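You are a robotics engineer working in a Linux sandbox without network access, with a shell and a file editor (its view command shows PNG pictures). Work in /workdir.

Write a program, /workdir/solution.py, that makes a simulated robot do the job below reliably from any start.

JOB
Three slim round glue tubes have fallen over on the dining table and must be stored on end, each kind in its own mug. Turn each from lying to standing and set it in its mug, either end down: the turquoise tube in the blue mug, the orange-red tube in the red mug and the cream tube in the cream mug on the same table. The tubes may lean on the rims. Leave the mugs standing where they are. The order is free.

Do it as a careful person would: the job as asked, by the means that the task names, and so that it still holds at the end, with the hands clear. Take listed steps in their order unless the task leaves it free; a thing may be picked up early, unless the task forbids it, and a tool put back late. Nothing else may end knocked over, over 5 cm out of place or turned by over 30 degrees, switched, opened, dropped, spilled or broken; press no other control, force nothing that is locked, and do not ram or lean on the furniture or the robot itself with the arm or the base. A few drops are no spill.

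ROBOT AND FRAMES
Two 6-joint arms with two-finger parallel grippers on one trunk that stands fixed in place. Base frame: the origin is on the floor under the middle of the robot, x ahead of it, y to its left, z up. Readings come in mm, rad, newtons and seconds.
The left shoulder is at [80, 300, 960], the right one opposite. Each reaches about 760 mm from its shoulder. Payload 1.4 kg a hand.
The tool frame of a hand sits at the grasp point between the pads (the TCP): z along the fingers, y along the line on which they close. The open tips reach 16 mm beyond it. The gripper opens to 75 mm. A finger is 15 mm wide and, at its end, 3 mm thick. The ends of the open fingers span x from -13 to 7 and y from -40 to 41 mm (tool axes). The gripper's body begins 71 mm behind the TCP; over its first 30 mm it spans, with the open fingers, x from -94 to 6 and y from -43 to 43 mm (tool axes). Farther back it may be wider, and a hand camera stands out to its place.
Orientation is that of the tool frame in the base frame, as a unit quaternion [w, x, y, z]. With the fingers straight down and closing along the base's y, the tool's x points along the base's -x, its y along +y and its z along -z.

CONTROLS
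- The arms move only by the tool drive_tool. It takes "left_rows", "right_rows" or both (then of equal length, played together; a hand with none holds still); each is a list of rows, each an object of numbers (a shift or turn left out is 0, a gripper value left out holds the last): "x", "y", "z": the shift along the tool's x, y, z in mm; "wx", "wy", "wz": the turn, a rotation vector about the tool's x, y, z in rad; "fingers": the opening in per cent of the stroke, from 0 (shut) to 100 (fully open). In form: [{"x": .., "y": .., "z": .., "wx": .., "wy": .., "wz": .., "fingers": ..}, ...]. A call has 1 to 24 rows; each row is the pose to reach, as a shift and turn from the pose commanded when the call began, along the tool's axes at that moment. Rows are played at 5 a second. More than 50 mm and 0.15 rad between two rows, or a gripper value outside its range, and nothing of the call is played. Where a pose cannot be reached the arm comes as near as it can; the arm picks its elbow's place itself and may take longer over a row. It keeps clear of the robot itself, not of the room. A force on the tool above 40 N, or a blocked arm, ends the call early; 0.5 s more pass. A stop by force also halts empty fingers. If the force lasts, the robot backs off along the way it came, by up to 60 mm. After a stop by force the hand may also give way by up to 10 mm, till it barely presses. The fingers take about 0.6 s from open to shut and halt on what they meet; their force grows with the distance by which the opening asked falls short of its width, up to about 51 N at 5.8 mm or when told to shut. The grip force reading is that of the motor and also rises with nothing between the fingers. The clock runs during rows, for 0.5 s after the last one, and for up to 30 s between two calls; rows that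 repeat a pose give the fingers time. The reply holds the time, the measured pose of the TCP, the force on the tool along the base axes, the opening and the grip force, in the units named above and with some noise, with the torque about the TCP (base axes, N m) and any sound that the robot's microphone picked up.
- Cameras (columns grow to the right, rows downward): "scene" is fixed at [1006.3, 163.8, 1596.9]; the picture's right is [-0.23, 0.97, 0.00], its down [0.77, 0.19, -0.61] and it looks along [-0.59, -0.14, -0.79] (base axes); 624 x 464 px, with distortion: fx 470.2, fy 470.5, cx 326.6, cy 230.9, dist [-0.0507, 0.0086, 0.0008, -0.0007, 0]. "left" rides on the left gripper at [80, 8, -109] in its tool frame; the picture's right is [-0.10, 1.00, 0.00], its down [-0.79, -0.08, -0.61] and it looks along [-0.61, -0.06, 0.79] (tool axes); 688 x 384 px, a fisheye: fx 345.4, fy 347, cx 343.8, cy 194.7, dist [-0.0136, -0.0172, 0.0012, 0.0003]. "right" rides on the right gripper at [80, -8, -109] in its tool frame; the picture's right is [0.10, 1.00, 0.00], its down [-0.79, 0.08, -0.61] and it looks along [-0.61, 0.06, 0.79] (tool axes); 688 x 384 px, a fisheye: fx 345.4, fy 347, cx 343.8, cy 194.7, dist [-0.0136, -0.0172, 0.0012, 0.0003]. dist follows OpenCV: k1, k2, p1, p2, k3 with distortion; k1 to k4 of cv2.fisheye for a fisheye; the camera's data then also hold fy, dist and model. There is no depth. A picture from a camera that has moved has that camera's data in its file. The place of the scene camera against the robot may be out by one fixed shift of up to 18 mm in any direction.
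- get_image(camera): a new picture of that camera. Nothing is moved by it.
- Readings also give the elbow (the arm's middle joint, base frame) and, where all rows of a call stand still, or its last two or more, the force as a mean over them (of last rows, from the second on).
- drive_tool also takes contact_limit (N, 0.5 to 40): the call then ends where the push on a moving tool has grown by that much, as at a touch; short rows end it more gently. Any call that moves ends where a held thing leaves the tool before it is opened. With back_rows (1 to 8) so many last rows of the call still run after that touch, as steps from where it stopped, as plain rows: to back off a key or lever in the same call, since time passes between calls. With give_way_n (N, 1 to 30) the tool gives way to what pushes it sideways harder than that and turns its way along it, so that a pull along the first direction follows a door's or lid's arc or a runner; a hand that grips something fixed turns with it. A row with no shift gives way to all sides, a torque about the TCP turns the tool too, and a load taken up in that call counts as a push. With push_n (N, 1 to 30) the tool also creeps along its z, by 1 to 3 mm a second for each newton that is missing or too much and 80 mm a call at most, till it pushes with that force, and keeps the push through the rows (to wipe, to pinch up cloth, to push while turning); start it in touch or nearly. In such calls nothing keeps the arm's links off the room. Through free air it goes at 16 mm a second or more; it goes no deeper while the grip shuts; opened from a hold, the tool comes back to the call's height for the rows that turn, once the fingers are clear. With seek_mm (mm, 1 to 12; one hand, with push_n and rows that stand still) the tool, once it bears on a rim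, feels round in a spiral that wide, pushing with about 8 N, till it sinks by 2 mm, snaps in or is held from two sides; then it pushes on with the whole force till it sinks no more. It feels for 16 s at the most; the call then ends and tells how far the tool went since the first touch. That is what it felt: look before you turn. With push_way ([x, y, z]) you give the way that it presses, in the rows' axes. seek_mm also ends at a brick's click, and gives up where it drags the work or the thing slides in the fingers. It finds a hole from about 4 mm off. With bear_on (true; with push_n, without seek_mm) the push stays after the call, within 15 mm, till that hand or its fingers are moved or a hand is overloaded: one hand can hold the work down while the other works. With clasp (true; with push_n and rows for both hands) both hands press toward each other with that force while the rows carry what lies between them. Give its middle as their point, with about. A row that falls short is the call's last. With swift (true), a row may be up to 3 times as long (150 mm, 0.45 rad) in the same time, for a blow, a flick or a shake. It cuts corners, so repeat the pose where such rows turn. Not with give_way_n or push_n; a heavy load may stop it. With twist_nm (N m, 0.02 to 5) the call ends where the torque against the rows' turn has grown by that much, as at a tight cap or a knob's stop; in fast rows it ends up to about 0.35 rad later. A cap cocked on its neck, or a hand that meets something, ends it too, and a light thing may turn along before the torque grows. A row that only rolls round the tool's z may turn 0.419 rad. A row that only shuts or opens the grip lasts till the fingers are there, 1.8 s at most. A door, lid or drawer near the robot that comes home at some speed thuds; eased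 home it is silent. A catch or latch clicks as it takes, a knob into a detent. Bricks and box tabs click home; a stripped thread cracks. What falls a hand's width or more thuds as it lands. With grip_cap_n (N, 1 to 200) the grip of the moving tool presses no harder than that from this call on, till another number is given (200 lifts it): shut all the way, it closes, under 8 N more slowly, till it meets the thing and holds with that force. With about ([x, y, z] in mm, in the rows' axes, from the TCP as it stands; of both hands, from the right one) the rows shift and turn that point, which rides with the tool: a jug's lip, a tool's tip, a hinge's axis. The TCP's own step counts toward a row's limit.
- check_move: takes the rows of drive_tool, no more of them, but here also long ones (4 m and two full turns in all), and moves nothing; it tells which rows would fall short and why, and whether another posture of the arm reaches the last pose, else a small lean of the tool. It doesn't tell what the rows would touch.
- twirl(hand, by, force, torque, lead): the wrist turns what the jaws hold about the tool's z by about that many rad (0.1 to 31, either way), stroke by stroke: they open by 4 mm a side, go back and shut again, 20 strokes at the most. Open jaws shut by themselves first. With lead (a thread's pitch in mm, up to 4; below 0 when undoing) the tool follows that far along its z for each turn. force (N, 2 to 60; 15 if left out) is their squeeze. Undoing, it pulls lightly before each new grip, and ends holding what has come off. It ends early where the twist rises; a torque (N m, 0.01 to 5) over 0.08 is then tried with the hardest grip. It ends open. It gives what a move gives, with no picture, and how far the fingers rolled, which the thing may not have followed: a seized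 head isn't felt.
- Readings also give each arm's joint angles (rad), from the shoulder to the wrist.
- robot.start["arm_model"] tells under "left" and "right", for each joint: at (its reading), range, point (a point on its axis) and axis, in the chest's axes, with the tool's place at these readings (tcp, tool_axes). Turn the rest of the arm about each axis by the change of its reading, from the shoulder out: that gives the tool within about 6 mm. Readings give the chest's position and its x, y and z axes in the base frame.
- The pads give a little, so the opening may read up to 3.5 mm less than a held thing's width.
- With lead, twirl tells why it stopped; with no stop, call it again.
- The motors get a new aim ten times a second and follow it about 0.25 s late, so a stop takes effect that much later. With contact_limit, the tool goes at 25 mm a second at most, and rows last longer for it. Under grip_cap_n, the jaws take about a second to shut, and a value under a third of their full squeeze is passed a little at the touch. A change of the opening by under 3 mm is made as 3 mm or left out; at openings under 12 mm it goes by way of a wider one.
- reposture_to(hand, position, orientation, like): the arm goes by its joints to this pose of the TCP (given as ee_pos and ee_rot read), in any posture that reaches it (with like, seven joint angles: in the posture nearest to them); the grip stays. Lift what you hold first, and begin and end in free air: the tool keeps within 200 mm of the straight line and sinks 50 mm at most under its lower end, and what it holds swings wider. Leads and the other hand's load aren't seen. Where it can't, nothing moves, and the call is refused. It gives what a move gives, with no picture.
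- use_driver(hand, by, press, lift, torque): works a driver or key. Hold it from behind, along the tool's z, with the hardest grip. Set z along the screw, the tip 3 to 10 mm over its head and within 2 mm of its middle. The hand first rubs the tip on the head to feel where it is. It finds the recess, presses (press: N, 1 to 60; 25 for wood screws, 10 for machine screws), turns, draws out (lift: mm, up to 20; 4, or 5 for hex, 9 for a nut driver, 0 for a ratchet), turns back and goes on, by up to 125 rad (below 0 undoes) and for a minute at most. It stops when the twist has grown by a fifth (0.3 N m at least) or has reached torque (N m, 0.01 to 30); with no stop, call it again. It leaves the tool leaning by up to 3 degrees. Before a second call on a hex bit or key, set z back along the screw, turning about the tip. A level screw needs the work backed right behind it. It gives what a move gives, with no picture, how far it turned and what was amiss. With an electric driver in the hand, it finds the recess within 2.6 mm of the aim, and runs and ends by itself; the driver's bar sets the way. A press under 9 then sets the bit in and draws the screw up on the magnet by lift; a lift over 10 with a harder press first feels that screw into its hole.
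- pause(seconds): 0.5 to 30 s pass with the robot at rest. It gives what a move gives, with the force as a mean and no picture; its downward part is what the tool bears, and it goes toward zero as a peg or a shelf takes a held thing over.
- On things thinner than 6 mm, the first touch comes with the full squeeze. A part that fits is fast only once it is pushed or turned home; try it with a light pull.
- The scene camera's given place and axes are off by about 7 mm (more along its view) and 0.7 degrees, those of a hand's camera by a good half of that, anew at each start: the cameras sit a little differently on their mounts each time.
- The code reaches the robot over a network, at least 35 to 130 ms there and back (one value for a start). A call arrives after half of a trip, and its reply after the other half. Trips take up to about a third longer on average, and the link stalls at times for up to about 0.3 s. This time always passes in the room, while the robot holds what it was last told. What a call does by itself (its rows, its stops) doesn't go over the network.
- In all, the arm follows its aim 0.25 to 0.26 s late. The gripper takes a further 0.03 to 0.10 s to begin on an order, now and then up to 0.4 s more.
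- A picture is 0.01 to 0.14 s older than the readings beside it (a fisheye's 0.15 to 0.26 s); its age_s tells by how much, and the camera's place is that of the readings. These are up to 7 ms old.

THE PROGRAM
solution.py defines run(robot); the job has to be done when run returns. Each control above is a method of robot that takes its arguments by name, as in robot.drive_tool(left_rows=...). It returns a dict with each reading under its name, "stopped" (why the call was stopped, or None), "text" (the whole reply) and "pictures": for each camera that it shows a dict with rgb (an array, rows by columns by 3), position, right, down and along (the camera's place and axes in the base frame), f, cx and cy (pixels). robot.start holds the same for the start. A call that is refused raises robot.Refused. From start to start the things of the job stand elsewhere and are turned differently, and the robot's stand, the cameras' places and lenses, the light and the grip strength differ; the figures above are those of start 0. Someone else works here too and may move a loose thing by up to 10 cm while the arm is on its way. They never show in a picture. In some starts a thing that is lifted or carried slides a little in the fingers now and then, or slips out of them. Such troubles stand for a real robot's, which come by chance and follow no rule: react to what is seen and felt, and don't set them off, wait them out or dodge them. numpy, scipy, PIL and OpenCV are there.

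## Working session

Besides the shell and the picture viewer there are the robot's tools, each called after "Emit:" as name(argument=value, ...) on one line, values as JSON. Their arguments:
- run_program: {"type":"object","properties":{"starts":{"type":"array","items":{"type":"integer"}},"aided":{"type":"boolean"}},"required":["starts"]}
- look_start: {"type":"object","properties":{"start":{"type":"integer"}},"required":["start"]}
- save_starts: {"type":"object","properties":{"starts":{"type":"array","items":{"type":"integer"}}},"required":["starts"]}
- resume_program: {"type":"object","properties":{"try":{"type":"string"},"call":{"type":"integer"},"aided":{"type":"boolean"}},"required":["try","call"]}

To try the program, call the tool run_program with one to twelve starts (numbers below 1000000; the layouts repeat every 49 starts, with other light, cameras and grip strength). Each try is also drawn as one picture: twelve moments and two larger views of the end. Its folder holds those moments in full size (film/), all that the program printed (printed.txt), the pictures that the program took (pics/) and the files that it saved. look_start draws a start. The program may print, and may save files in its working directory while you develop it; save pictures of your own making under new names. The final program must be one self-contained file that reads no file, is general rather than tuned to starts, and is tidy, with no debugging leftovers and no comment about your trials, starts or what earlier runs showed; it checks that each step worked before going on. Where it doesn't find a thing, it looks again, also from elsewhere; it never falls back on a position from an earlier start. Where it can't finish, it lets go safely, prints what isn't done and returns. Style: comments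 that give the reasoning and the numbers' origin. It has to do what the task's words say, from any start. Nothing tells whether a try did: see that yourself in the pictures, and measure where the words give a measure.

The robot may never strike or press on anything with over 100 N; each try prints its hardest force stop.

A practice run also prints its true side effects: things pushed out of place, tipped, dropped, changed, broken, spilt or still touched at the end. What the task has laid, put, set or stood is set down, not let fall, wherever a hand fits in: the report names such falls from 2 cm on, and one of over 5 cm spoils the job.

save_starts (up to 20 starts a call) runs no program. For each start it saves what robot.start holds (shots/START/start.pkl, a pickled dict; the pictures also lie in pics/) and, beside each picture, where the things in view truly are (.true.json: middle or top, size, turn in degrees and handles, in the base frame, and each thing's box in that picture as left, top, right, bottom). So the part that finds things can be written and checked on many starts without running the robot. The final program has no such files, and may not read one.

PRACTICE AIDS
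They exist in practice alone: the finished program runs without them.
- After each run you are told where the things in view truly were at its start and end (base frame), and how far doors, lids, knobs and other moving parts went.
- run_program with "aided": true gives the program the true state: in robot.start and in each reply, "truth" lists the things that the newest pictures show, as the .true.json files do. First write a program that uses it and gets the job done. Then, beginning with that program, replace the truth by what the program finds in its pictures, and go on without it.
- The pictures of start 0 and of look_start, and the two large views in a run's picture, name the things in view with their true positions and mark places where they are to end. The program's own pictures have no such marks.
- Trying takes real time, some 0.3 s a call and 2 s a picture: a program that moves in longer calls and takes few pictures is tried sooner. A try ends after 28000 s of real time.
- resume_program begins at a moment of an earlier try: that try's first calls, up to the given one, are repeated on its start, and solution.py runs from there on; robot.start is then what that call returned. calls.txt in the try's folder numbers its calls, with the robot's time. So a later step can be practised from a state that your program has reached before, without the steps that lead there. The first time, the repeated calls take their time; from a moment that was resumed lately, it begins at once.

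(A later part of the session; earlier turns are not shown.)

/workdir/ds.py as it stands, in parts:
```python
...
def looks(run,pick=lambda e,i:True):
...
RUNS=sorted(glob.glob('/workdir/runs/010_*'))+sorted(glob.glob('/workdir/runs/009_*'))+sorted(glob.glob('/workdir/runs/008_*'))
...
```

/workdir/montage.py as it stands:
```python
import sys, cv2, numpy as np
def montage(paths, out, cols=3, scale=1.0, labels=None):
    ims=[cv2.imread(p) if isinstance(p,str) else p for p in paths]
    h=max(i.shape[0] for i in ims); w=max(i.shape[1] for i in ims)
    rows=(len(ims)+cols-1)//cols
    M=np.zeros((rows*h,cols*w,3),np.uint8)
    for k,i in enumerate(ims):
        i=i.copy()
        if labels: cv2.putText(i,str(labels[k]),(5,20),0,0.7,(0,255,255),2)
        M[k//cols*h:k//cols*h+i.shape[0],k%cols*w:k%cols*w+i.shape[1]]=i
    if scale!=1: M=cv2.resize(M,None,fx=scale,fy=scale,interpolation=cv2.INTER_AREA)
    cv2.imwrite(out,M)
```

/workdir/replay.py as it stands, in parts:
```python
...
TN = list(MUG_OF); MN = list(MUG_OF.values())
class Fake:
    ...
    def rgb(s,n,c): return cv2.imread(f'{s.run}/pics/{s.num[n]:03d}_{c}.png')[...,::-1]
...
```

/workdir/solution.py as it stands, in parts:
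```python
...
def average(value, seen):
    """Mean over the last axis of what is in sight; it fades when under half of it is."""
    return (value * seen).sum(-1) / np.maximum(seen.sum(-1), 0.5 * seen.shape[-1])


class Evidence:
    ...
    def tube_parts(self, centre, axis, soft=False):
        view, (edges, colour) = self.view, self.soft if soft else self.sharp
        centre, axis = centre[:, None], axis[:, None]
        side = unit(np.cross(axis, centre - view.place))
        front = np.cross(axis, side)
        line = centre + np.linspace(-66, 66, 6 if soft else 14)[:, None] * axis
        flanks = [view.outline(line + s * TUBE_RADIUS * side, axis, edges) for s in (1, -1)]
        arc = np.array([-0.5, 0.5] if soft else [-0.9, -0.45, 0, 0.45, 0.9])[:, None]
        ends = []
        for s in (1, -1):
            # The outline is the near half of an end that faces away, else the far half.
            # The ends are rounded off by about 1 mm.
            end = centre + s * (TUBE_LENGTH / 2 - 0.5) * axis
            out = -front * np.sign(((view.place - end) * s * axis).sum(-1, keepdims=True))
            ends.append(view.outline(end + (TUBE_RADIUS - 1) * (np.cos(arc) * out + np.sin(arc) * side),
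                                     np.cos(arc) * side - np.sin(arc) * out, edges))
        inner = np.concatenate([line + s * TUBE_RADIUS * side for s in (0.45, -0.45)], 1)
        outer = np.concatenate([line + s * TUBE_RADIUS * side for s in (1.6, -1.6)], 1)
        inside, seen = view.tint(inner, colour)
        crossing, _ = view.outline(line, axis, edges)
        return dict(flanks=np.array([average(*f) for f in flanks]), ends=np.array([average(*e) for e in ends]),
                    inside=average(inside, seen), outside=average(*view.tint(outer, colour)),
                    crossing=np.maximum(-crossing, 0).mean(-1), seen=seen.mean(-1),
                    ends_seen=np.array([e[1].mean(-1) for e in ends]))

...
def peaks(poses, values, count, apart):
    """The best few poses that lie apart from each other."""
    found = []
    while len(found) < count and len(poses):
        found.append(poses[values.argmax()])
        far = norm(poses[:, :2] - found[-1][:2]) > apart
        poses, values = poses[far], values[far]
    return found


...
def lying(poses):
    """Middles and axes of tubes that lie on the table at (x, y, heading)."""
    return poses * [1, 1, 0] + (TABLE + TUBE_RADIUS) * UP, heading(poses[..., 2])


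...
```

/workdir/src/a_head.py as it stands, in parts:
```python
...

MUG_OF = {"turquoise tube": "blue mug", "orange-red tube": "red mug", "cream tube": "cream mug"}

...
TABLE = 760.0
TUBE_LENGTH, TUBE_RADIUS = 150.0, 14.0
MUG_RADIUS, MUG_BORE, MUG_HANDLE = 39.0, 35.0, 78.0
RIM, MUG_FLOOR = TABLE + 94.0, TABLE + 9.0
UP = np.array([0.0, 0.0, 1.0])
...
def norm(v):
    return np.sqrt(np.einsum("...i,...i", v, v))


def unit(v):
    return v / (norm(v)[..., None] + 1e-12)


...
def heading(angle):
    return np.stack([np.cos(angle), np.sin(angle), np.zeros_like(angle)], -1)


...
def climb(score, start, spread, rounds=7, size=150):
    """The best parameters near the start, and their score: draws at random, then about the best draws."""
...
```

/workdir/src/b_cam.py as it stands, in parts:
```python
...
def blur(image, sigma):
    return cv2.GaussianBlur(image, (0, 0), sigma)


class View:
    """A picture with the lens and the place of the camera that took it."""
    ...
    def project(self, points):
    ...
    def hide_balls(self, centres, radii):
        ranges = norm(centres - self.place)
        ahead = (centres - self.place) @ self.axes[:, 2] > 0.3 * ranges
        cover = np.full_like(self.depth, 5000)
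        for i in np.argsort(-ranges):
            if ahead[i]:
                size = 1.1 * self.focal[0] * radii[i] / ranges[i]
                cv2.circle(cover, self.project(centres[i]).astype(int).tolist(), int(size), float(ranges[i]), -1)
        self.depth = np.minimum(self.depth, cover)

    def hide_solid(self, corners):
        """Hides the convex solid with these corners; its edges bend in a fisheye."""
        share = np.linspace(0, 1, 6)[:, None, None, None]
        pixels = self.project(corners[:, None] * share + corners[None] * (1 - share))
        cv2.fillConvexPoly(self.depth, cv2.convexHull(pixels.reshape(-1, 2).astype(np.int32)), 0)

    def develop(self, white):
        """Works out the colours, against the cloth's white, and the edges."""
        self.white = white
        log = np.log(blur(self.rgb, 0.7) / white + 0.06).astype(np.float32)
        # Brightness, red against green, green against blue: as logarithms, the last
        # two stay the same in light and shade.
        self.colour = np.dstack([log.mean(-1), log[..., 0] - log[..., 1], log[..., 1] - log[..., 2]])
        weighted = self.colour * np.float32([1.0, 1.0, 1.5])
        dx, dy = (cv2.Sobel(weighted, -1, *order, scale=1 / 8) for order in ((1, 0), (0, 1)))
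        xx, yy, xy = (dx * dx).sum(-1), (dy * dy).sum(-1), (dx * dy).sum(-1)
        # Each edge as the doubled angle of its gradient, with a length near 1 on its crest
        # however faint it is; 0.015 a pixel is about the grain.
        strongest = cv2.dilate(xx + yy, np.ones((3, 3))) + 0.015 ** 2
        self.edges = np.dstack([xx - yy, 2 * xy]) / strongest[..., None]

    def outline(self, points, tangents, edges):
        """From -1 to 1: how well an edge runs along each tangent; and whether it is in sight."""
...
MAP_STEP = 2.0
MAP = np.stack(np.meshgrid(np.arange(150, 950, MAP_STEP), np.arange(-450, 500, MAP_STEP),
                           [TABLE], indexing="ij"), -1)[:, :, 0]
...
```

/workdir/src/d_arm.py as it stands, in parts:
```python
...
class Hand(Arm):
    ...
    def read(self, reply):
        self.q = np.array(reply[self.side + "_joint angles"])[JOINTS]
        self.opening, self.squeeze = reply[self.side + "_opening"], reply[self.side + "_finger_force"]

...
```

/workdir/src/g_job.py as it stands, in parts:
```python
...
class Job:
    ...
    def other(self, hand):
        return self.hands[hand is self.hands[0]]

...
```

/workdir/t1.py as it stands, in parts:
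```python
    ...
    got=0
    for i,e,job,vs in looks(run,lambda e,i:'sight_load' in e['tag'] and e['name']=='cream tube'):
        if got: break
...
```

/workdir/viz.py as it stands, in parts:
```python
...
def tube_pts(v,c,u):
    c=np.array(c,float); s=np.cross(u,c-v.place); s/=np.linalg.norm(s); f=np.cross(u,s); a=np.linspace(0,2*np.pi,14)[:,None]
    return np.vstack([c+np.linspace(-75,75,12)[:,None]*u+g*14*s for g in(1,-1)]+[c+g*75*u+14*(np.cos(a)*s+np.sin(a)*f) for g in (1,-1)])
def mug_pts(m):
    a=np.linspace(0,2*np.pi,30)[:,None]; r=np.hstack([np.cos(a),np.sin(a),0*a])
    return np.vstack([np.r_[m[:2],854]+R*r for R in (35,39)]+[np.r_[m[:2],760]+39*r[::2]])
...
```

View /workdir/v/a.png

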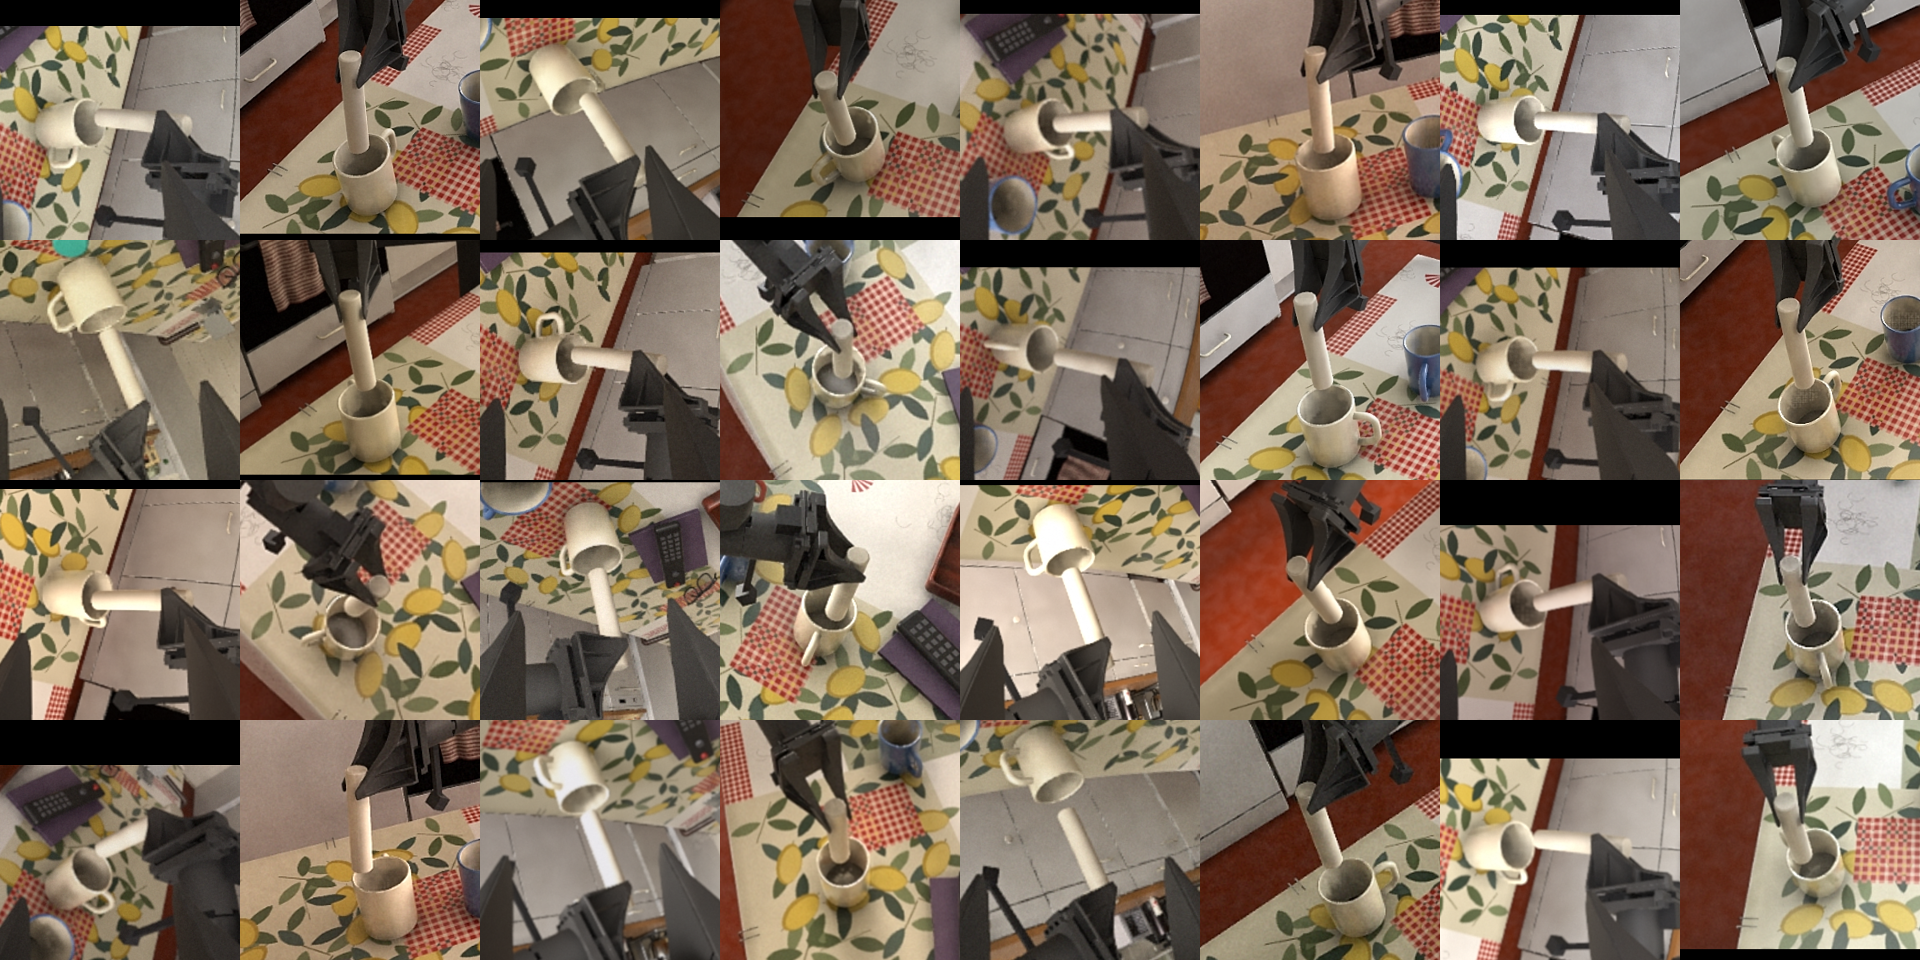

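```bash
cd /workdir && cat > src/c_find.py <<'E'


def near(value, middle, width):
    return np.exp(-0.5 * ((value - middle) / width) ** 2)


def above(value, low, high):
    return np.clip((value - low) / (high - low), 0, 1)


def likeness(view, what):
    """From 0 to 1 for each pixel: how much it has the colour that the name begins with.

    The figures are the things' colours against the cloth's white (see View.develop), with
    margins for light and shade.
    """
    light, red, yellow = np.moveaxis(view.colour, -1, 0)
    if what.startswith("turquoise"):
        return above(-red, 0.25, 0.5) * near(yellow, 0.02, 0.15)
    if what.startswith(("orange-red", "red")):
        return above(red, 0.25, 0.5) * near(yellow, 0.2, 0.22)
    if what.startswith("blue"):
        return above(-yellow, 0.02, 0.14) * above(-red, -0.15, -0.03)
    if what.startswith("cream"):
        # Lit from the front it is the brightest thing there is, and overexposed it loses its tint.
        tint = near(red, 0.03, 0.06) * near(yellow, 0.08, 0.12) * above(light, -1.1, -0.5)
        return np.maximum(tint, above(view.rgb.min(-1), 215, 235))
    return near(red, 0.04, 0.06) * near(yellow, 0.1, 0.1) * above(light, -1.9, -1.4)  # A mug's lining.


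def average(value, seen):
    """Mean over the last axis of what is in sight; it fades when under half of it is."""
    return (value * seen).sum(-1) / np.maximum(seen.sum(-1), 0.5 * seen.shape[-1])


class Clues:
    """What one picture says for a thing of one kind, at any number of poses at once.

    Each rating is a score, up to 1, and the share of the thing that is in sight. A soft
    rating takes fewer points on blurred maps: it is for coarse searches.
    """

    def __init__(self, view, what):
        self.view, self.what = view, what
        colour = likeness(view, what).astype(np.float32)
        self.maps = {False: (view.edges, colour), True: (view.soft_edges, blur(colour, 1.0))}
        if what.endswith("mug"):
            self.lining = likeness(view, "lining").astype(np.float32)

    def tube_parts(self, centre, axis, soft=False):
        view, (edges, colour) = self.view, self.maps[soft]
        centre, axis = centre[:, None], axis[:, None]
        side = unit(np.cross(axis, centre - view.place))
        front = np.cross(axis, side)
        line = centre + np.linspace(-66, 66, 6 if soft else 14)[:, None] * axis
        flanks = [view.outline(line + s * TUBE_RADIUS * side, axis, edges) for s in (1, -1)]
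        arc = np.array([-0.5, 0.5] if soft else [-0.9, -0.45, 0, 0.45, 0.9])[:, None]
        ends, beyond = [], []
        for s in (1, -1):
            # The outline is the near half of an end that faces away, else the far half.
            # The ends are rounded off by about 1 mm.
            end = centre + s * (TUBE_LENGTH / 2 - 0.5) * axis
            out = -front * np.sign(((view.place - end) * s * axis).sum(-1, keepdims=True))
            edge = end + (TUBE_RADIUS - 1) * (np.cos(arc) * out + np.sin(arc) * side)
            ends.append(view.outline(edge, np.cos(arc) * side - np.sin(arc) * out, edges))
            beyond.append(edge + s * 10 * axis)
        inner = np.concatenate([line + s * TUBE_RADIUS * side for s in (0.45, -0.45)], 1)
        outer = np.concatenate([line + s * TUBE_RADIUS * side for s in (1.6, -1.6)], 1)
        inside, seen = view.tint(inner, colour)
        crossing, _ = view.outline(line, axis, edges)
        ci, _ = view.tint(inner, view.colour)
        co, so = view.tint(outer, view.colour)
        w = (seen & so)[..., None]
        diff = ((ci - co) * w).sum(1) / np.maximum(w.sum(1), 1)
        spread = (np.abs(ci - (ci * seen[..., None]).sum(1, keepdims=True) / np.maximum(seen.sum(1), 1)[:, None, None]) * seen[..., None]).sum(1) / np.maximum(seen.sum(1), 1)[:, None]
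        return dict(flanks=np.array([average(*f) for f in flanks]), ends=np.array([average(*e) for e in ends]),
                    inside=average(inside, seen), outside=average(*view.tint(outer, colour)),
                    beyond=average(*view.tint(np.concatenate(beyond, 1), colour)),
                    crossing=average(np.maximum(-crossing, 0), seen[:, :line.shape[1]]), seen=seen.mean(-1),
                    ends_seen=np.array([e[1].mean(-1) for e in ends]), diff=diff, spread=spread)

    def tube(self, centre, axis, soft=False):
        p = self.tube_parts(centre, axis, soft)
        outline = 0.4 * p["flanks"].mean(0) + 0.25 * p["flanks"].min(0) + 0.35 * p["ends"].mean(0)
        if self.what == "cream tube":
            return outline * p["inside"] + 0.2 * (p["inside"] - 1) - p["crossing"], p["seen"]
        return 0.6 * outline * p["inside"] + 0.4 * (p["inside"] - 0.7 * p["outside"] - 0.3 * p["beyond"]), p["seen"]

    def mug(self, middle, soft=False):
        view, (edges, colour) = self.view, self.maps[soft]
        rim = np.column_stack([middle[:, :2], np.full(len(middle), RIM)])[:, None]
        towards = view.place - rim
        facing = np.arctan2(towards[..., 1], towards[..., 0])
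        round_ = np.linspace(0, 2 * np.pi, 12 if soft else 32, endpoint=False)
        out, along = heading(round_), heading(round_ + np.pi / 2)
        fit, seen = view.outline(rim + MUG_BORE * out, along, edges)
        bore, lip = average(fit, seen), average(*view.outline(rim + MUG_RADIUS * out, along, edges))
        lining = average(*view.tint(rim + 24 * out[::2], self.lining))
        drop = np.linspace(15, 70, 3 if soft else 6)[:, None] * UP
        spread = np.arccos(np.minimum(MUG_RADIUS / norm(towards[..., :2]), 1))
        walls = np.concatenate([rim + MUG_RADIUS * heading(facing + s * spread) - drop for s in (1, -1)], 1)
        wall = average(*view.outline(walls, UP, edges))
        faces = np.concatenate([rim + MUG_RADIUS * heading(facing + s * spread) - drop[:-1]
                                for s in (-0.6, 0, 0.6)], 1)
        glaze = average(*view.tint(faces, colour))
        score = (0.45 * bore + 0.3 * lip + 0.25 * wall) * (0.4 + 0.6 * lining) * np.minimum(0.2 + 1.4 * glaze, 1)
        return score, seen.mean(-1)


def pooled(ratings):
    """One score from those of several pictures, each as far as it has the thing in sight."""
    scores, seen = np.array(ratings).swapaxes(0, 1)
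    return (scores * seen ** 2).sum(0) / ((seen ** 2).sum(0) + 0.15)


def peaks(poses, values, count, apart):
    """The best few poses that lie apart from each other."""
    found = []
    while len(found) < count and len(poses):
        found.append(poses[values.argmax()])
        far = norm(poses[:, :2] - found[-1][:2]) > apart
        poses, values = poses[far], values[far]
    return found


def grid(step, height, about=None, reach=None):
    spots = MAP[::int(step / MAP_STEP), ::int(step / MAP_STEP)].reshape(-1, 3) + (height - TABLE) * UP
    return spots if about is None else spots[norm(spots[:, :2] - about[:2]) < reach]


def lying(poses):
    """Middles and axes of tubes that lie on the table at (x, y, heading)."""
    return poses * [1, 1, 0] + (TABLE + TUBE_RADIUS) * UP, heading(poses[..., 2])


def search_lying(views, what, about=None, reach=None):
    clues = [Clues(view, what) for view in views]

    def score(poses, soft=False):
        return pooled([clue.tube(*lying(poses), soft) for clue in clues])

    def tinted(points):
        return pooled([(average(*t), t[1].mean(-1)) for t in (c.view.tint(points, c.maps[True][1]) for c in clues)])

    spots = grid(6, TABLE + TUBE_RADIUS, about, reach)
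    spots = spots[tinted(spots[:, None]) > 0.3]
    angles = np.arange(0, np.pi, np.pi / 30)
    poses = np.column_stack([np.repeat(spots[:, :2], len(angles), 0), np.tile(angles, len(spots))])
    if not len(poses):
        return []
    # A cheap sieve first: the colour and both flanks at three places along the tube.
    centre, axis = lying(poses)
    line = centre[:, None] + np.array([-55, 0, 55])[:, None] * axis[:, None]
    keep = tinted(line) > 0.35
    poses, line, axis = poses[keep], line[keep], axis[keep, None]
    if not len(poses):
        return []
    flanks = []
    for view in views:
        side = TUBE_RADIUS * unit(np.cross(axis, line[:, :1] - view.place))
        both = [view.outline(line + s * side, axis, view.soft_edges) for s in (1, -1)]
        flanks.append((np.minimum(*(average(*f) for f in both)), both[0][1].mean(-1)))
    poses = poses[np.argsort(-pooled(flanks))[:4000]]
    found = [climb(score, pose, [4, 4, 0.04])[::-1] for pose in peaks(poses, score(poses, True), 5, 25)]
    return sorted(found, key=lambda f: -f[0])


def search_mug(views, what, about=None, reach=None):
    clues = [Clues(view, what) for view in views]

    def score(spots, soft=False):
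        return pooled([clue.mug(spots, soft) for clue in clues])

    spots = grid(4, RIM, about, reach)
    spots = spots[pooled([(average(*t), t[1].mean(-1)) for t in (c.view.tint(spots[:, None] + 20 * heading(np.arange(4) * np.pi / 2), c.lining) for c in clues)]) > 0.25][:, :2]
    if not len(spots):
        return []
    found = [climb(score, spot, [2.5, 2.5], 4, 60)[::-1] for spot in peaks(spots, score(spots, True), 5, 25)]
    return sorted(found, key=lambda f: -f[0])
E
python - <<'E'
s=open('/workdir/src/b_cam.py').read()
s=s.replace("""        self.edges = np.dstack([xx - yy, 2 * xy]) / strongest[..., None]
""","""        self.edges = np.dstack([xx - yy, 2 * xy]) / strongest[..., None]
        self.soft_edges = 1.5 * blur(self.edges, 2.0 if self.fisheye else 1.2)
""")
s=s.replace("""        cover = np.full_like(self.depth, 5000)
        for i in np.argsort(-ranges):
            if ahead[i]:
                size = 1.1 * self.focal[0] * radii[i] / ranges[i]
                cv2.circle(cover, self.project(centres[i]).astype(int).tolist(), int(size), float(ranges[i]), -1)
""","""        pixels, sizes = self.project(centres).round().astype(int), 1.1 * self.focal[0] * radii / ranges
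        cover = np.full_like(self.depth, 5000)
        for i in np.argsort(-ranges):
            if ahead[i]:
                cv2.circle(cover, pixels[i].tolist(), int(round(sizes[i])), float(ranges[i]), -1)
""")
s=s.replace("""    def hide_solid(self, corners):""","""    def hide_mug(self, middle):
        wall = MUG_RADIUS * heading(np.linspace(0, 2 * np.pi, 40, endpoint=False)) + np.append(middle[:2], 0)
        wall = (wall + np.arange(TABLE + 4, RIM, 6)[:, None, None] * UP).reshape(-1, 3)
        self.hide_balls(wall, np.full(len(wall), 4.5))

    def hide_solid(self, corners):""")
open('/workdir/src/b_cam.py','w').write(s)
E
cat > t3.py <<'E'
from ds import *
import time
np.set_printoptions(precision=2,suppress=True,linewidth=200)
R={}
for run in RUNS[int(sys.argv[1])::2]:
    for i,e,job,vs in looks(run,lambda e,i:'survey' in e['tag']):
        T=e['true']
        for name in MN+TN:
            if name==TN[0]:
                for v in vs:
                    for m in MN: v.hide_mug(T[m])
            if name in MN: fn,c=search_mug,T[name]
            else: fn,c=search_lying,T[name][0]
            t=time.time(); f=fn(vs,name); t=time.time()-t
            there=name in MN or c[2]<780
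            err=[norm(p[:2]-c[:2]) if there else 999 for _,p in f]
            good=[(a,p) for (a,p),x in zip(f,err) if x<15]; bad=[a for (a,p),x in zip(f,err) if x>60]
            g=(good[0][0] if good else -1) if there else np.nan; b=max(bad+[0])
            R.setdefault(name,[]).append((g,b,err[0] if there and f else np.nan,t,*((f[0][1][:2]-c[:2]) if there and f else (np.nan,np.nan))))
            if there and (g<b+0.15 or err[0]>8) or b>0.3: print(run[14:],i,name,there,[(round(a,2),(p[:2]-c[:2]).round()) for a,p in f[:3]])
for n in R:
    A=np.array(R[n]); print(n,len(A),'true',np.nanpercentile(A[:,0],[0,10,50]),'false',np.percentile(A[:,1],[50,90,100]),'err',np.nanpercentile(A[:,2],[50,90,100]),'t',A[:,3].mean().round(2),np.nanmedian(A[:,4:],0))
E
export OMP_NUM_THREADS=1 OPENBLAS_NUM_THREADS=1; time (python t3.py 0 >o0 & python t3.py 1 > o1; wait); cat o0 o1 | sed 's/np.float64//g;s/array//g'
```

```text
010_start13 3 cream tube True [((0.32), ([-7.,  5.])), ((0.28), ([-3., -3.])), ((0.28), ([-3., -3.]))]
010_start13 9 cream mug True [((0.26), ([-1.,  6.])), ((0.14), ([ -5., -16.])), ((0.13), ([ 176., -128.]))]
010_start13 9 cream tube True [((0.31), ([-7.,  6.])), ((0.27), ([-4., -2.])), ((0.23), ([-6.,  9.]))]
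010_start13 12 blue mug True [((0.06), ([-39., 162.])), ((0.06), ([ 156., -101.])), ((0.05), ([17., 76.]))]
010_start13 12 cream mug True [((0.25), ([-1.,  6.])), ((0.11), ([  1., -15.])), ((0.1), ([18., 75.]))]
010_start13 18 red mug True [((0.08), ([-361., -147.])), ((0.08), ([-362., -151.])), ((0.07), ([ 165., -145.]))]
010_start13 18 cream mug True [((0.26), ([-1.,  6.])), ((0.13), ([-169.,  -97.])), ((0.11), ([ 186., -133.]))]
010_start18 0 orange-red tube True [((0.7), ([-0.,  3.])), ((0.7), ([-0.,  3.])), ((0.7), ([0., 3.]))]
010_start18 6 cream mug True [((0.33), ([2., 1.])), ((0.18), ([-134.,  174.])), ((0.14), ([136., 109.]))]
010_start18 6 orange-red tube True [((0.71), ([-0.,  3.])), ((0.71), ([-0.,  3.])), ((0.7), ([-0.,  3.]))]
010_start18 12 blue mug True [((0.1), ([-84., 188.])), ((0.07), ([ 136., -170.])), ((0.06), ([ -0., -72.]))]
010_start18 12 cream mug True [((0.29), ([2., 1.])), ((0.16), ([138., 100.])), ((0.14), ([237., 645.]))]
010_start18 12 orange-red tube True [((0.7), ([-0.,  3.])), ((0.7), ([-0.,  3.])), ((0.7), ([0., 4.]))]
010_start18 18 blue mug True [((0.07), ([ 136., -170.])), ((0.06), ([ 14., -67.])), ((0.05), ([-89., 388.]))]
010_start18 18 red mug True [((0.2), ([-1.,  4.])), ((0.07), ([ 483., -592.])), ((0.07), ([ 219., -354.]))]
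010_start18 18 cream mug True [((0.28), ([1., 1.])), ((0.15), ([131., 105.])), ((0.14), ([228., 641.]))]
010_start18 18 orange-red tube False [((0.35), ([-264.,  -43.])), ((0.29), ([-264.,  -65.])), ((0.26), ([-263., -332.]))]
010_start21 15 blue mug True [((0.09), ([-42., 140.])), ((0.05), ([ 139., -130.])), ((0.05), ([ 69., -10.]))]
010_start21 15 cream mug True [((0.21), ([-1., -3.])), ((0.11), ([-177.,  262.])), ((0.09), ([130., 114.]))]
010_start21 21 red mug True [((0.23), ([-3., -4.])), ((0.1), ([ 194., -139.])), ((0.1), ([ 160., -157.]))]
010_start21 21 cream mug True [((0.2), ([-1., -3.])), ((0.09), ([130., 113.])), ((0.07), ([17., 63.]))]
010_start34 0 cream tube True [((0.27), ([-11.,   4.])), ((0.25), ([-9., -6.])), ((0.25), ([-9., -6.]))]
010_start34 3 cream tube True [((0.27), ([-12.,  -6.])), ((0.27), ([-11.,  -7.])), ((0.27), ([-10.,  -4.]))]
010_start34 18 blue mug True [((0.07), ([-79., 220.])), ((0.07), ([172., -92.])), ((0.05), ([-119.,  486.]))]
010_start34 21 blue mug True [((0.08), ([-79., 220.])), ((0.06), ([-119.,  465.])), ((0.06), ([169., -98.]))]
010_start34 21 cream mug True [((0.27), ([-4.,  5.])), ((0.25), ([-7., -2.])), ((0.12), ([118.,  44.]))]
010_start34 26 blue mug True [((0.07), ([172., -92.])), ((0.06), ([-119.,  465.])), ((0.05), ([-78., 220.]))]
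010_start47 19 blue mug True [((0.2), ([-1., -2.])), ((0.09), ([-110.,  268.])), ((0.06), ([199., -60.]))]
010_start47 19 turquoise tube False [((0.44), ([223., 199.])), ((0.43), ([224., 200.])), ((0.43), ([227., 204.]))]
010_start47 19 orange-red tube True [((0.69), ([ 1., -5.])), ((0.69), ([ 1., -5.])), ((0.69), ([ 1., -5.]))]
010_start47 25 blue mug True [((0.2), ([-2., -2.])), ((0.06), ([199., -59.])), ((0.04), ([15., 67.]))]
010_start47 25 red mug True [((0.08), ([-269., -170.])), ((0.08), ([ 460., -564.])), ((0.07), ([-270., -201.]))]
010_start47 25 turquoise tube False [((0.46), ([218., 196.])), ((0.46), ([222., 198.])), ((0.46), ([218., 197.]))]
009_start1 8 cream tube True [((0.37), ([1., 8.])), ((0.36), ([-1.,  8.])), ((0.15), ([433.,  47.]))]
009_start1 14 cream mug True [((0.3), ([-2.,  6.])), ((0.15), ([-176.,   46.])), ((0.15), ([181., 488.]))]
009_start1 20 blue mug True [((0.22), ([-1.,  4.])), ((0.08), ([-81., 141.])), ((0.07), ([172., -36.]))]
009_start1 26 red mug True [((0.22), ([0., 5.])), ((0.07), ([-271., -169.])), ((0.07), ([ 252., -172.]))]
009_start17 0 orange-red tube True [((0.69), ([3., 3.])), ((0.69), ([3., 2.])), ((0.69), ([3., 3.]))]
009_start17 5 orange-red tube True [((0.71), ([3., 3.])), ((0.71), ([3., 3.])), ((0.7), ([2., 3.]))]
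009_start17 10 orange-red tube True [((0.7), ([3., 3.])), ((0.7), ([3., 3.])), ((0.7), ([3., 3.]))]
009_start17 15 blue mug True [((0.09), ([-103.,  178.])), ((0.07), ([ 145., -214.])), ((0.06), ([302.,  24.]))]
009_start17 15 orange-red tube True [((0.7), ([3., 3.])), ((0.7), ([3., 3.])), ((0.69), ([3., 3.]))]
009_start17 18 blue mug True [((0.09), ([-103.,  178.])), ((0.09), ([291.,  13.])), ((0.07), ([ 145., -214.]))]
009_start17 18 orange-red tube True [((0.75), ([3., 3.])), ((0.75), ([3., 3.])), ((0.75), ([3., 3.]))]
009_start17 23 blue mug True [((0.09), ([-103.,  178.])), ((0.06), ([ 144., -213.])), ((0.06), ([301.,  24.]))]
009_start17 23 orange-red tube True [((0.77), ([3., 3.])), ((0.77), ([3., 3.])), ((0.76), ([4., 3.]))]
009_start17 26 blue mug True [((0.09), ([-103.,  177.])), ((0.07), ([ 145., -214.])), ((0.07), ([299.,  23.]))]
009_start17 26 orange-red tube True [((0.77), ([3., 3.])), ((0.77), ([3., 3.])), ((0.77), ([3., 3.]))]
009_start17 29 blue mug True [((0.09), ([-103.,  178.])), ((0.09), ([294.,  12.])), ((0.07), ([ 144., -214.]))]
009_start17 29 orange-red tube True [((0.72), ([4., 3.])), ((0.72), ([4., 4.])), ((0.71), ([3., 2.]))]
009_start17 30 blue mug True [((0.09), ([-103.,  178.])), ((0.07), ([ 145., -214.])), ((0.07), ([293.,  12.]))]
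009_start17 30 orange-red tube True [((0.73), ([3., 3.])), ((0.73), ([3., 3.])), ((0.43), ([-20., -16.]))]
009_start17 31 blue mug True [((0.09), ([-103.,  178.])), ((0.09), ([294.,  12.])), ((0.07), ([ 145., -214.]))]
009_start17 31 orange-red tube True [((0.73), ([3., 3.])), ((0.73), ([2., 2.])), ((0.71), ([2., 3.]))]
009_start4 0 red mug True [((0.22), ([ 1., -3.])), ((0.09), ([-32.,  13.])), ((0.07), ([ 146., -187.]))]
009_start4 0 cream mug True [((0.28), ([ 0., -3.])), ((0.14), ([95., 18.])), ((0.14), ([134.,  85.]))]
009_start4 11 cream mug True [((0.19), ([ 0., -3.])), ((0.12), ([134.,  85.])), ((0.11), ([104.,  59.]))]
009_start4 17 blue mug True [((0.07), ([ 205., -169.])), ((0.07), ([75., 12.])), ((0.07), ([-142.,  180.]))]
009_start4 17 cream mug True [((0.2), ([ 1., -4.])), ((0.11), ([136.,  84.])), ((0.11), ([29., 69.]))]
009_start4 23 blue mug True [((0.07), ([ 205., -174.])), ((0.07), ([77., 11.])), ((0.05), ([-95., 310.]))]
009_start4 23 red mug True [((0.06), ([-40.,  16.])), ((0.06), ([  63., -512.])), ((0.05), ([113., -64.]))]
009_start4 23 cream mug True [((0.18), ([-1., -3.])), ((0.11), ([134.,  85.])), ((0.11), ([32., 64.]))]
008_start0 0 cream mug True [((0.29), ([ 1., -1.])), ((0.16), ([-183.,  141.])), ((0.15), ([54., 42.]))]
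008_start0 3 cream mug True [((0.27), ([ 2., -1.])), ((0.15), ([102., -35.])), ((0.15), ([-182.,  141.]))]
008_start0 6 cream mug True [((0.28), ([ 2., -0.])), ((0.15), ([-183.,  141.])), ((0.15), ([53., 41.]))]
008_start0 11 cream mug True [((0.19), ([ 2., -1.])), ((0.15), ([102., -35.])), ((0.15), ([-183.,  140.]))]
008_start0 17 blue mug True [((0.23), ([ 1., -0.])), ((0.08), ([-143.,  143.])), ((0.07), ([ 186., -140.]))]
008_start0 17 cream mug True [((0.18), ([ 2., -0.])), ((0.15), ([102., -35.])), ((0.13), ([ 130., -144.]))]
008_start0 23 red mug True [((0.09), ([-257., -225.])), ((0.08), ([ 479., -684.])), ((0.08), ([-258., -249.]))]
008_start0 23 cream mug True [((0.18), ([ 2., -1.])), ((0.15), ([102., -35.])), ((0.13), ([ 131., -143.]))]
blue mug 62 true [-1.   -1.    0.39] false [0.08 0.09 0.14] err [  4.49 205.59 269.11] t 0.49 [-0.82  1.57]
red mug 62 true [-1.    0.22  0.37] false [0.09 0.1  0.15] err [  4.58   6.86 390.04] t 0.48 [0.04 1.57]
cream mug 62 true [0.18 0.2  0.3 ] false [0.13 0.15 0.18] err [4.58 6.63 6.75] t 0.52 [0.23 1.14]
turquoise tube 62 true [0.69 0.7  0.72] false [0.   0.24 0.46] err [3.36 5.52 6.55] t 0.46 [0.23 0.17]
orange-red tube 62 true [0.44 0.65 0.69] false [0.26 0.34 0.37] err [3.9  5.3  7.24] t 1.01 [1.07 2.53]
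cream tube 62 true [0.27 0.29 0.39] false [0.11 0.16 0.24] err [ 2.89  9.03 13.06] t 1.52 [ 0.08 -0.12]
010_start14 10 cream mug True [((0.26), ([ 1., -3.])), ((0.14), ([105.,  89.])), ((0.11), ([-195.,   83.]))]
010_start14 16 blue mug True [((0.22), ([ 3., -4.])), ((0.08), ([-71., 217.])), ((0.05), ([78.,  1.]))]
010_start14 16 cream mug True [((0.22), ([ 0., -2.])), ((0.09), ([-244.,  390.])), ((0.07), ([48., 49.]))]
010_start14 16 turquoise tube False [((0.56), ([272., 206.])), ((0.56), ([273., 206.])), ((0.55), ([255., 192.]))]
010_start14 16 orange-red tube True [((0.67), ([ 0., -3.])), ((0.67), ([ 0., -3.])), ((0.67), ([ 0., -3.]))]
010_start14 22 red mug True [((0.23), ([ 0., -2.])), ((0.1), ([ 391., -538.])), ((0.09), ([ 230., -179.]))]
010_start14 22 cream mug True [((0.25), ([ 0., -3.])), ((0.1), ([ 1., 96.])), ((0.08), ([-244.,  390.]))]
010_start14 22 turquoise tube False [((0.56), ([251., 189.])), ((0.55), ([260., 196.])), ((0.55), ([251., 188.]))]
010_start14 22 orange-red tube False [((0.3), ([341.,  80.])), ((0.25), ([-109., -489.])), ((0.23), ([394., 109.]))]
010_start2 4 orange-red tube True [((0.67), ([-1., -1.])), ((0.66), ([-1., -1.])), ((0.66), ([-2., -1.]))]
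010_start2 12 cream mug True [((0.25), ([-4., -3.])), ((0.13), ([65., 26.])), ((0.11), ([-54.,  21.]))]
010_start2 15 cream mug True [((0.24), ([-4., -3.])), ((0.14), ([65., 27.])), ((0.12), ([-57.,  27.]))]
010_start2 21 blue mug True [((0.19), ([-3., -3.])), ((0.08), ([-78., 223.])), ((0.05), ([-76., -11.]))]
010_start2 21 cream mug True [((0.28), ([-4., -3.])), ((0.13), ([66., 19.])), ((0.12), ([-55.,  26.]))]
010_start2 27 red mug True [((0.06), ([ 146., -234.])), ((0.06), ([ 226., -166.])), ((0.05), ([ 344., -550.]))]
010_start2 27 cream mug True [((0.25), ([-4., -3.])), ((0.12), ([-58.,  31.])), ((0.12), ([-57.,  31.]))]
010_start33 0 blue mug True [((0.27), ([ 2., -3.])), ((0.18), ([ 174., -127.])), ((0.16), ([ 234., -174.]))]
010_start33 0 cream mug True [((0.25), ([-3., -1.])), ((0.11), ([165., -18.])), ((0.09), ([211., 474.]))]
010_start33 0 turquoise tube True [((0.51), ([ 22., -16.])), ((0.51), ([ 22., -15.])), ((0.48), ([ 8., -5.]))]
010_start33 0 orange-red tube True [((0.28), ([ 39., 216.])), ((0.28), ([  9., -11.])), ((0.26), ([ 67., -40.]))]
010_start33 0 cream tube True [((0.27), ([ 1., -3.])), ((0.25), ([ 2., -4.])), ((0.14), ([  15., -313.]))]
010_start33 3 orange-red tube True [((0.68), ([ 5., -9.])), ((0.67), ([ 6., -8.])), ((0.66), ([ 5., -9.]))]
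010_start33 13 red mug True [((0.09), ([-236.,  288.])), ((0.08), ([ 73., -13.])), ((0.08), ([ -58., -172.]))]
010_start33 13 orange-red tube False [((0.31), ([-216.,  246.])), ((0.23), ([-570.,  -58.])), ((0.19), ([-364., -382.]))]
010_start33 13 cream tube True [((0.3), ([ 3., -4.])), ((0.15), ([  16., -312.])), ((0.12), ([ 14., -21.]))]
010_start33 19 red mug True [((0.08), ([-361., -319.])), ((0.08), ([-238.,  289.])), ((0.06), ([-325., -376.]))]
010_start33 19 turquoise tube False [((0.3), ([ 227., -201.])), ((0.3), ([ 234., -206.])), ((0.3), ([ 222., -200.]))]
010_start33 19 cream tube True [((0.29), ([ 2., -3.])), ((0.16), ([  16., -313.])), ((0.13), ([ 422., -346.]))]
010_start33 25 blue mug True [((0.22), ([ 1., -5.])), ((0.07), ([-35., -64.])), ((0.05), ([  33., -264.]))]
010_start33 25 red mug True [((0.09), ([-282.,  319.])), ((0.08), ([-239.,  289.])), ((0.05), ([-318., -369.]))]
010_start46 0 cream tube True [((0.22), ([-0., -2.])), ((0.16), ([-72., 724.])), ((0.14), ([413., -20.]))]
010_start46 4 cream tube True [((0.23), ([-1., -2.])), ((0.13), ([410.,  -1.])), ((0.08), ([486.,  84.]))]
010_start46 10 cream mug True [((0.28), ([ 1., -2.])), ((0.17), ([171.,  85.])), ((0.14), ([127., 101.]))]
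010_start46 10 orange-red tube True [((0.66), ([-1., -1.])), ((0.66), ([-1., -1.])), ((0.66), ([-1., -0.]))]
010_start46 16 cream mug True [((0.26), ([ 1., -2.])), ((0.13), ([162.,  87.])), ((0.11), ([129., 103.]))]
010_start46 16 turquoise tube False [((0.38), ([201., 165.])), ((0.37), ([194., 183.])), ((0.36), ([194., 183.]))]
010_start46 22 blue mug True [((0.05), ([182., -65.])), ((0.05), ([-120.,  497.])), ((0.04), ([-110.,  477.]))]
010_start46 22 red mug True [((0.08), ([ 514., -561.])), ((0.07), ([ 468., -560.])), ((0.05), ([ 289., -335.]))]
010_start46 22 turquoise tube False [((0.41), ([194., 166.])), ((0.39), ([189., 185.])), ((0.39), ([183., 179.]))]
010_start46 22 orange-red tube False [((0.31), ([-235., -185.])), ((0.3), ([-235., -208.])), ((0.29), ([-235., -246.]))]
010_start6 0 cream tube True [((0.33), ([  6., -11.])), ((0.33), ([  5., -11.])), ((0.33), ([  6., -11.]))]
010_start6 10 cream mug True [((0.26), ([ 4., -2.])), ((0.12), ([-188.,  195.])), ((0.11), ([-109.,  -94.]))]
010_start6 15 cream mug True [((0.24), ([ 4., -1.])), ((0.12), ([-105.,  -93.])), ((0.1), ([ 45., 182.]))]
010_start6 21 red mug True [((0.07), ([-237., -165.])), ((0.06), ([ 302., -383.])), ((0.06), ([-238., -200.]))]
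010_start6 21 cream mug True [((0.27), ([ 4., -2.])), ((0.13), ([-89., -15.])), ((0.12), ([-114.,  -93.]))]
009_start11 8 cream mug True [((0.27), ([-1.,  3.])), ((0.15), ([-128.,  189.])), ((0.1), ([-279.,  338.]))]
009_start11 13 blue mug True [((0.21), ([-3.,  2.])), ((0.17), ([ 125., -183.])), ((0.1), ([-154.,  152.]))]
009_start11 19 blue mug True [((0.22), ([-3.,  2.])), ((0.15), ([ 124., -182.])), ((0.06), ([-158.,  359.]))]
009_start11 19 red mug True [((0.06), ([ 276., -334.])), ((0.04), ([ 125., -480.])), ((0.04), ([341.,  -3.]))]
009_start5 0 orange-red tube True [((0.66), ([2., 2.])), ((0.66), ([2., 3.])), ((0.66), ([1., 3.]))]
009_start5 9 orange-red tube True [((0.65), ([2., 2.])), ((0.65), ([2., 2.])), ((0.65), ([2., 2.]))]
009_start5 15 blue mug True [((0.09), ([-141.,  238.])), ((0.06), ([ 185., -126.])), ((0.05), ([67., -4.]))]
009_start5 15 turquoise tube False [((0.46), ([226., 205.])), ((0.45), ([224., 204.])), ((0.45), ([224., 204.]))]
009_start5 20 blue mug True [((0.06), ([ 185., -126.])), ((0.05), ([ 66., -10.])), ((0.04), ([277.,  77.]))]
009_start5 20 red mug True [((0.19), ([-1.,  2.])), ((0.07), ([ 492., -549.])), ((0.05), ([-234., -140.]))]
009_start5 20 turquoise tube False [((0.45), ([218., 200.])), ((0.45), ([218., 200.])), ((0.45), ([219., 199.]))]
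009_start9 6 cream tube True [((0.33), ([-6.,  1.])), ((0.18), ([347.,  16.])), ((0.18), ([346.,  17.]))]
009_start9 9 cream tube True [((0.34), ([-3.,  0.])), ((0.21), ([381.,  51.])), ((0.21), ([382.,  50.]))]
009_start9 19 cream mug True [((0.33), ([-4., -4.])), ((0.18), ([-147.,  200.])), ((0.11), ([-220.,  351.]))]
009_start9 24 cream mug True [((0.32), ([-3., -4.])), ((0.18), ([-147.,  200.])), ((0.12), ([-220.,  351.]))]
009_start9 25 cream mug True [((0.3), ([-3., -4.])), ((0.17), ([-147.,  200.])), ((0.11), ([-220.,  350.]))]
009_start9 26 cream mug True [((0.31), ([-3., -4.])), ((0.18), ([-147.,  200.])), ((0.11), ([-220.,  350.]))]
008_start3 0 cream mug True [((0.37), ([ 1., -2.])), ((0.25), ([-174.,  136.])), ((0.16), ([67., 18.]))]
008_start3 8 cream mug True [((0.27), ([ 0., -2.])), ((0.2), ([-174.,  136.])), ((0.16), ([67., 19.]))]
008_start3 13 blue mug True [((0.09), ([286.,  69.])), ((0.09), ([-157.,  214.])), ((0.08), ([325.,  52.]))]
008_start3 13 cream mug True [((0.26), ([ 0., -2.])), ((0.2), ([144., -50.])), ((0.16), ([66., 18.]))]
008_start3 19 blue mug True [((0.1), ([289.,  67.])), ((0.09), ([327.,  52.])), ((0.08), ([323., -22.]))]
008_start3 19 red mug True [((0.15), ([488., 156.])), ((0.07), ([ 188., -283.])), ((0.06), ([ 330., -355.]))]
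008_start3 19 cream mug True [((0.27), ([-2., -7.])), ((0.19), ([144., -49.])), ((0.16), ([66., 17.]))]
blue mug 59 true [-1.    0.21  0.39] false [0.08 0.11 0.18] err [  3.26   6.01 296.27] t 0.47 [ 0.63 -1.21]
red mug 59 true [-1.   -1.    0.37] false [0.09 0.11 0.15] err [  2.29 305.08 761.32] t 0.47 [-1.18 -1.91]
cream mug 59 true [0.22 0.25 0.31] false [0.13 0.18 0.25] err [4.25 5.72 7.85] t 0.51 [-2.78 -2.48]
turquoise tube 59 true [0.48 0.68 0.71] false [0.   0.39 0.56] err [ 1.71  4.08 27.25] t 0.48 [-0.47 -0.19]
orange-red tube 59 true [0.28 0.65 0.68] false [0.27 0.31 0.32] err [  1.89   3.38 219.63] t 0.94 [-0.28 -0.48]
cream tube 59 true [0.22 0.28 0.39] false [0.1  0.2  0.26] err [ 3.3   5.15 12.37] t 1.49 [-1.8  -0.86]
real	4m49.012s
user	8m52.380s
sys	0m11.237s
```

```bash
cd /workdir && cat > t4.py <<'E'
from ds import *
from viz import *
from montage import montage
run='runs/'+sys.argv[1]; ims=[]
for i,e,job,vs in looks(run,lambda e,i:str(i) in sys.argv[2:]):
    T=e['true']
    for v in vs:
        im=np.clip(v.rgb[...,::-1]*(0.55+0.45*(v.depth[...,None]>4000)),0,255).astype(np.uint8).copy()
        for n in T:
            P=tube_pts(v,*T[n]) if n in TN else mug_pts(T[n])
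            for p in v.project(P): cv2.circle(im,(int(p[0]),int(p[1])),1,(255,0,255),-1)
        ims.append(im)
montage(ims,'v/a.png',cols=3)
E
python t4.py 010_start33 0 3
```

```text
(no output)
```

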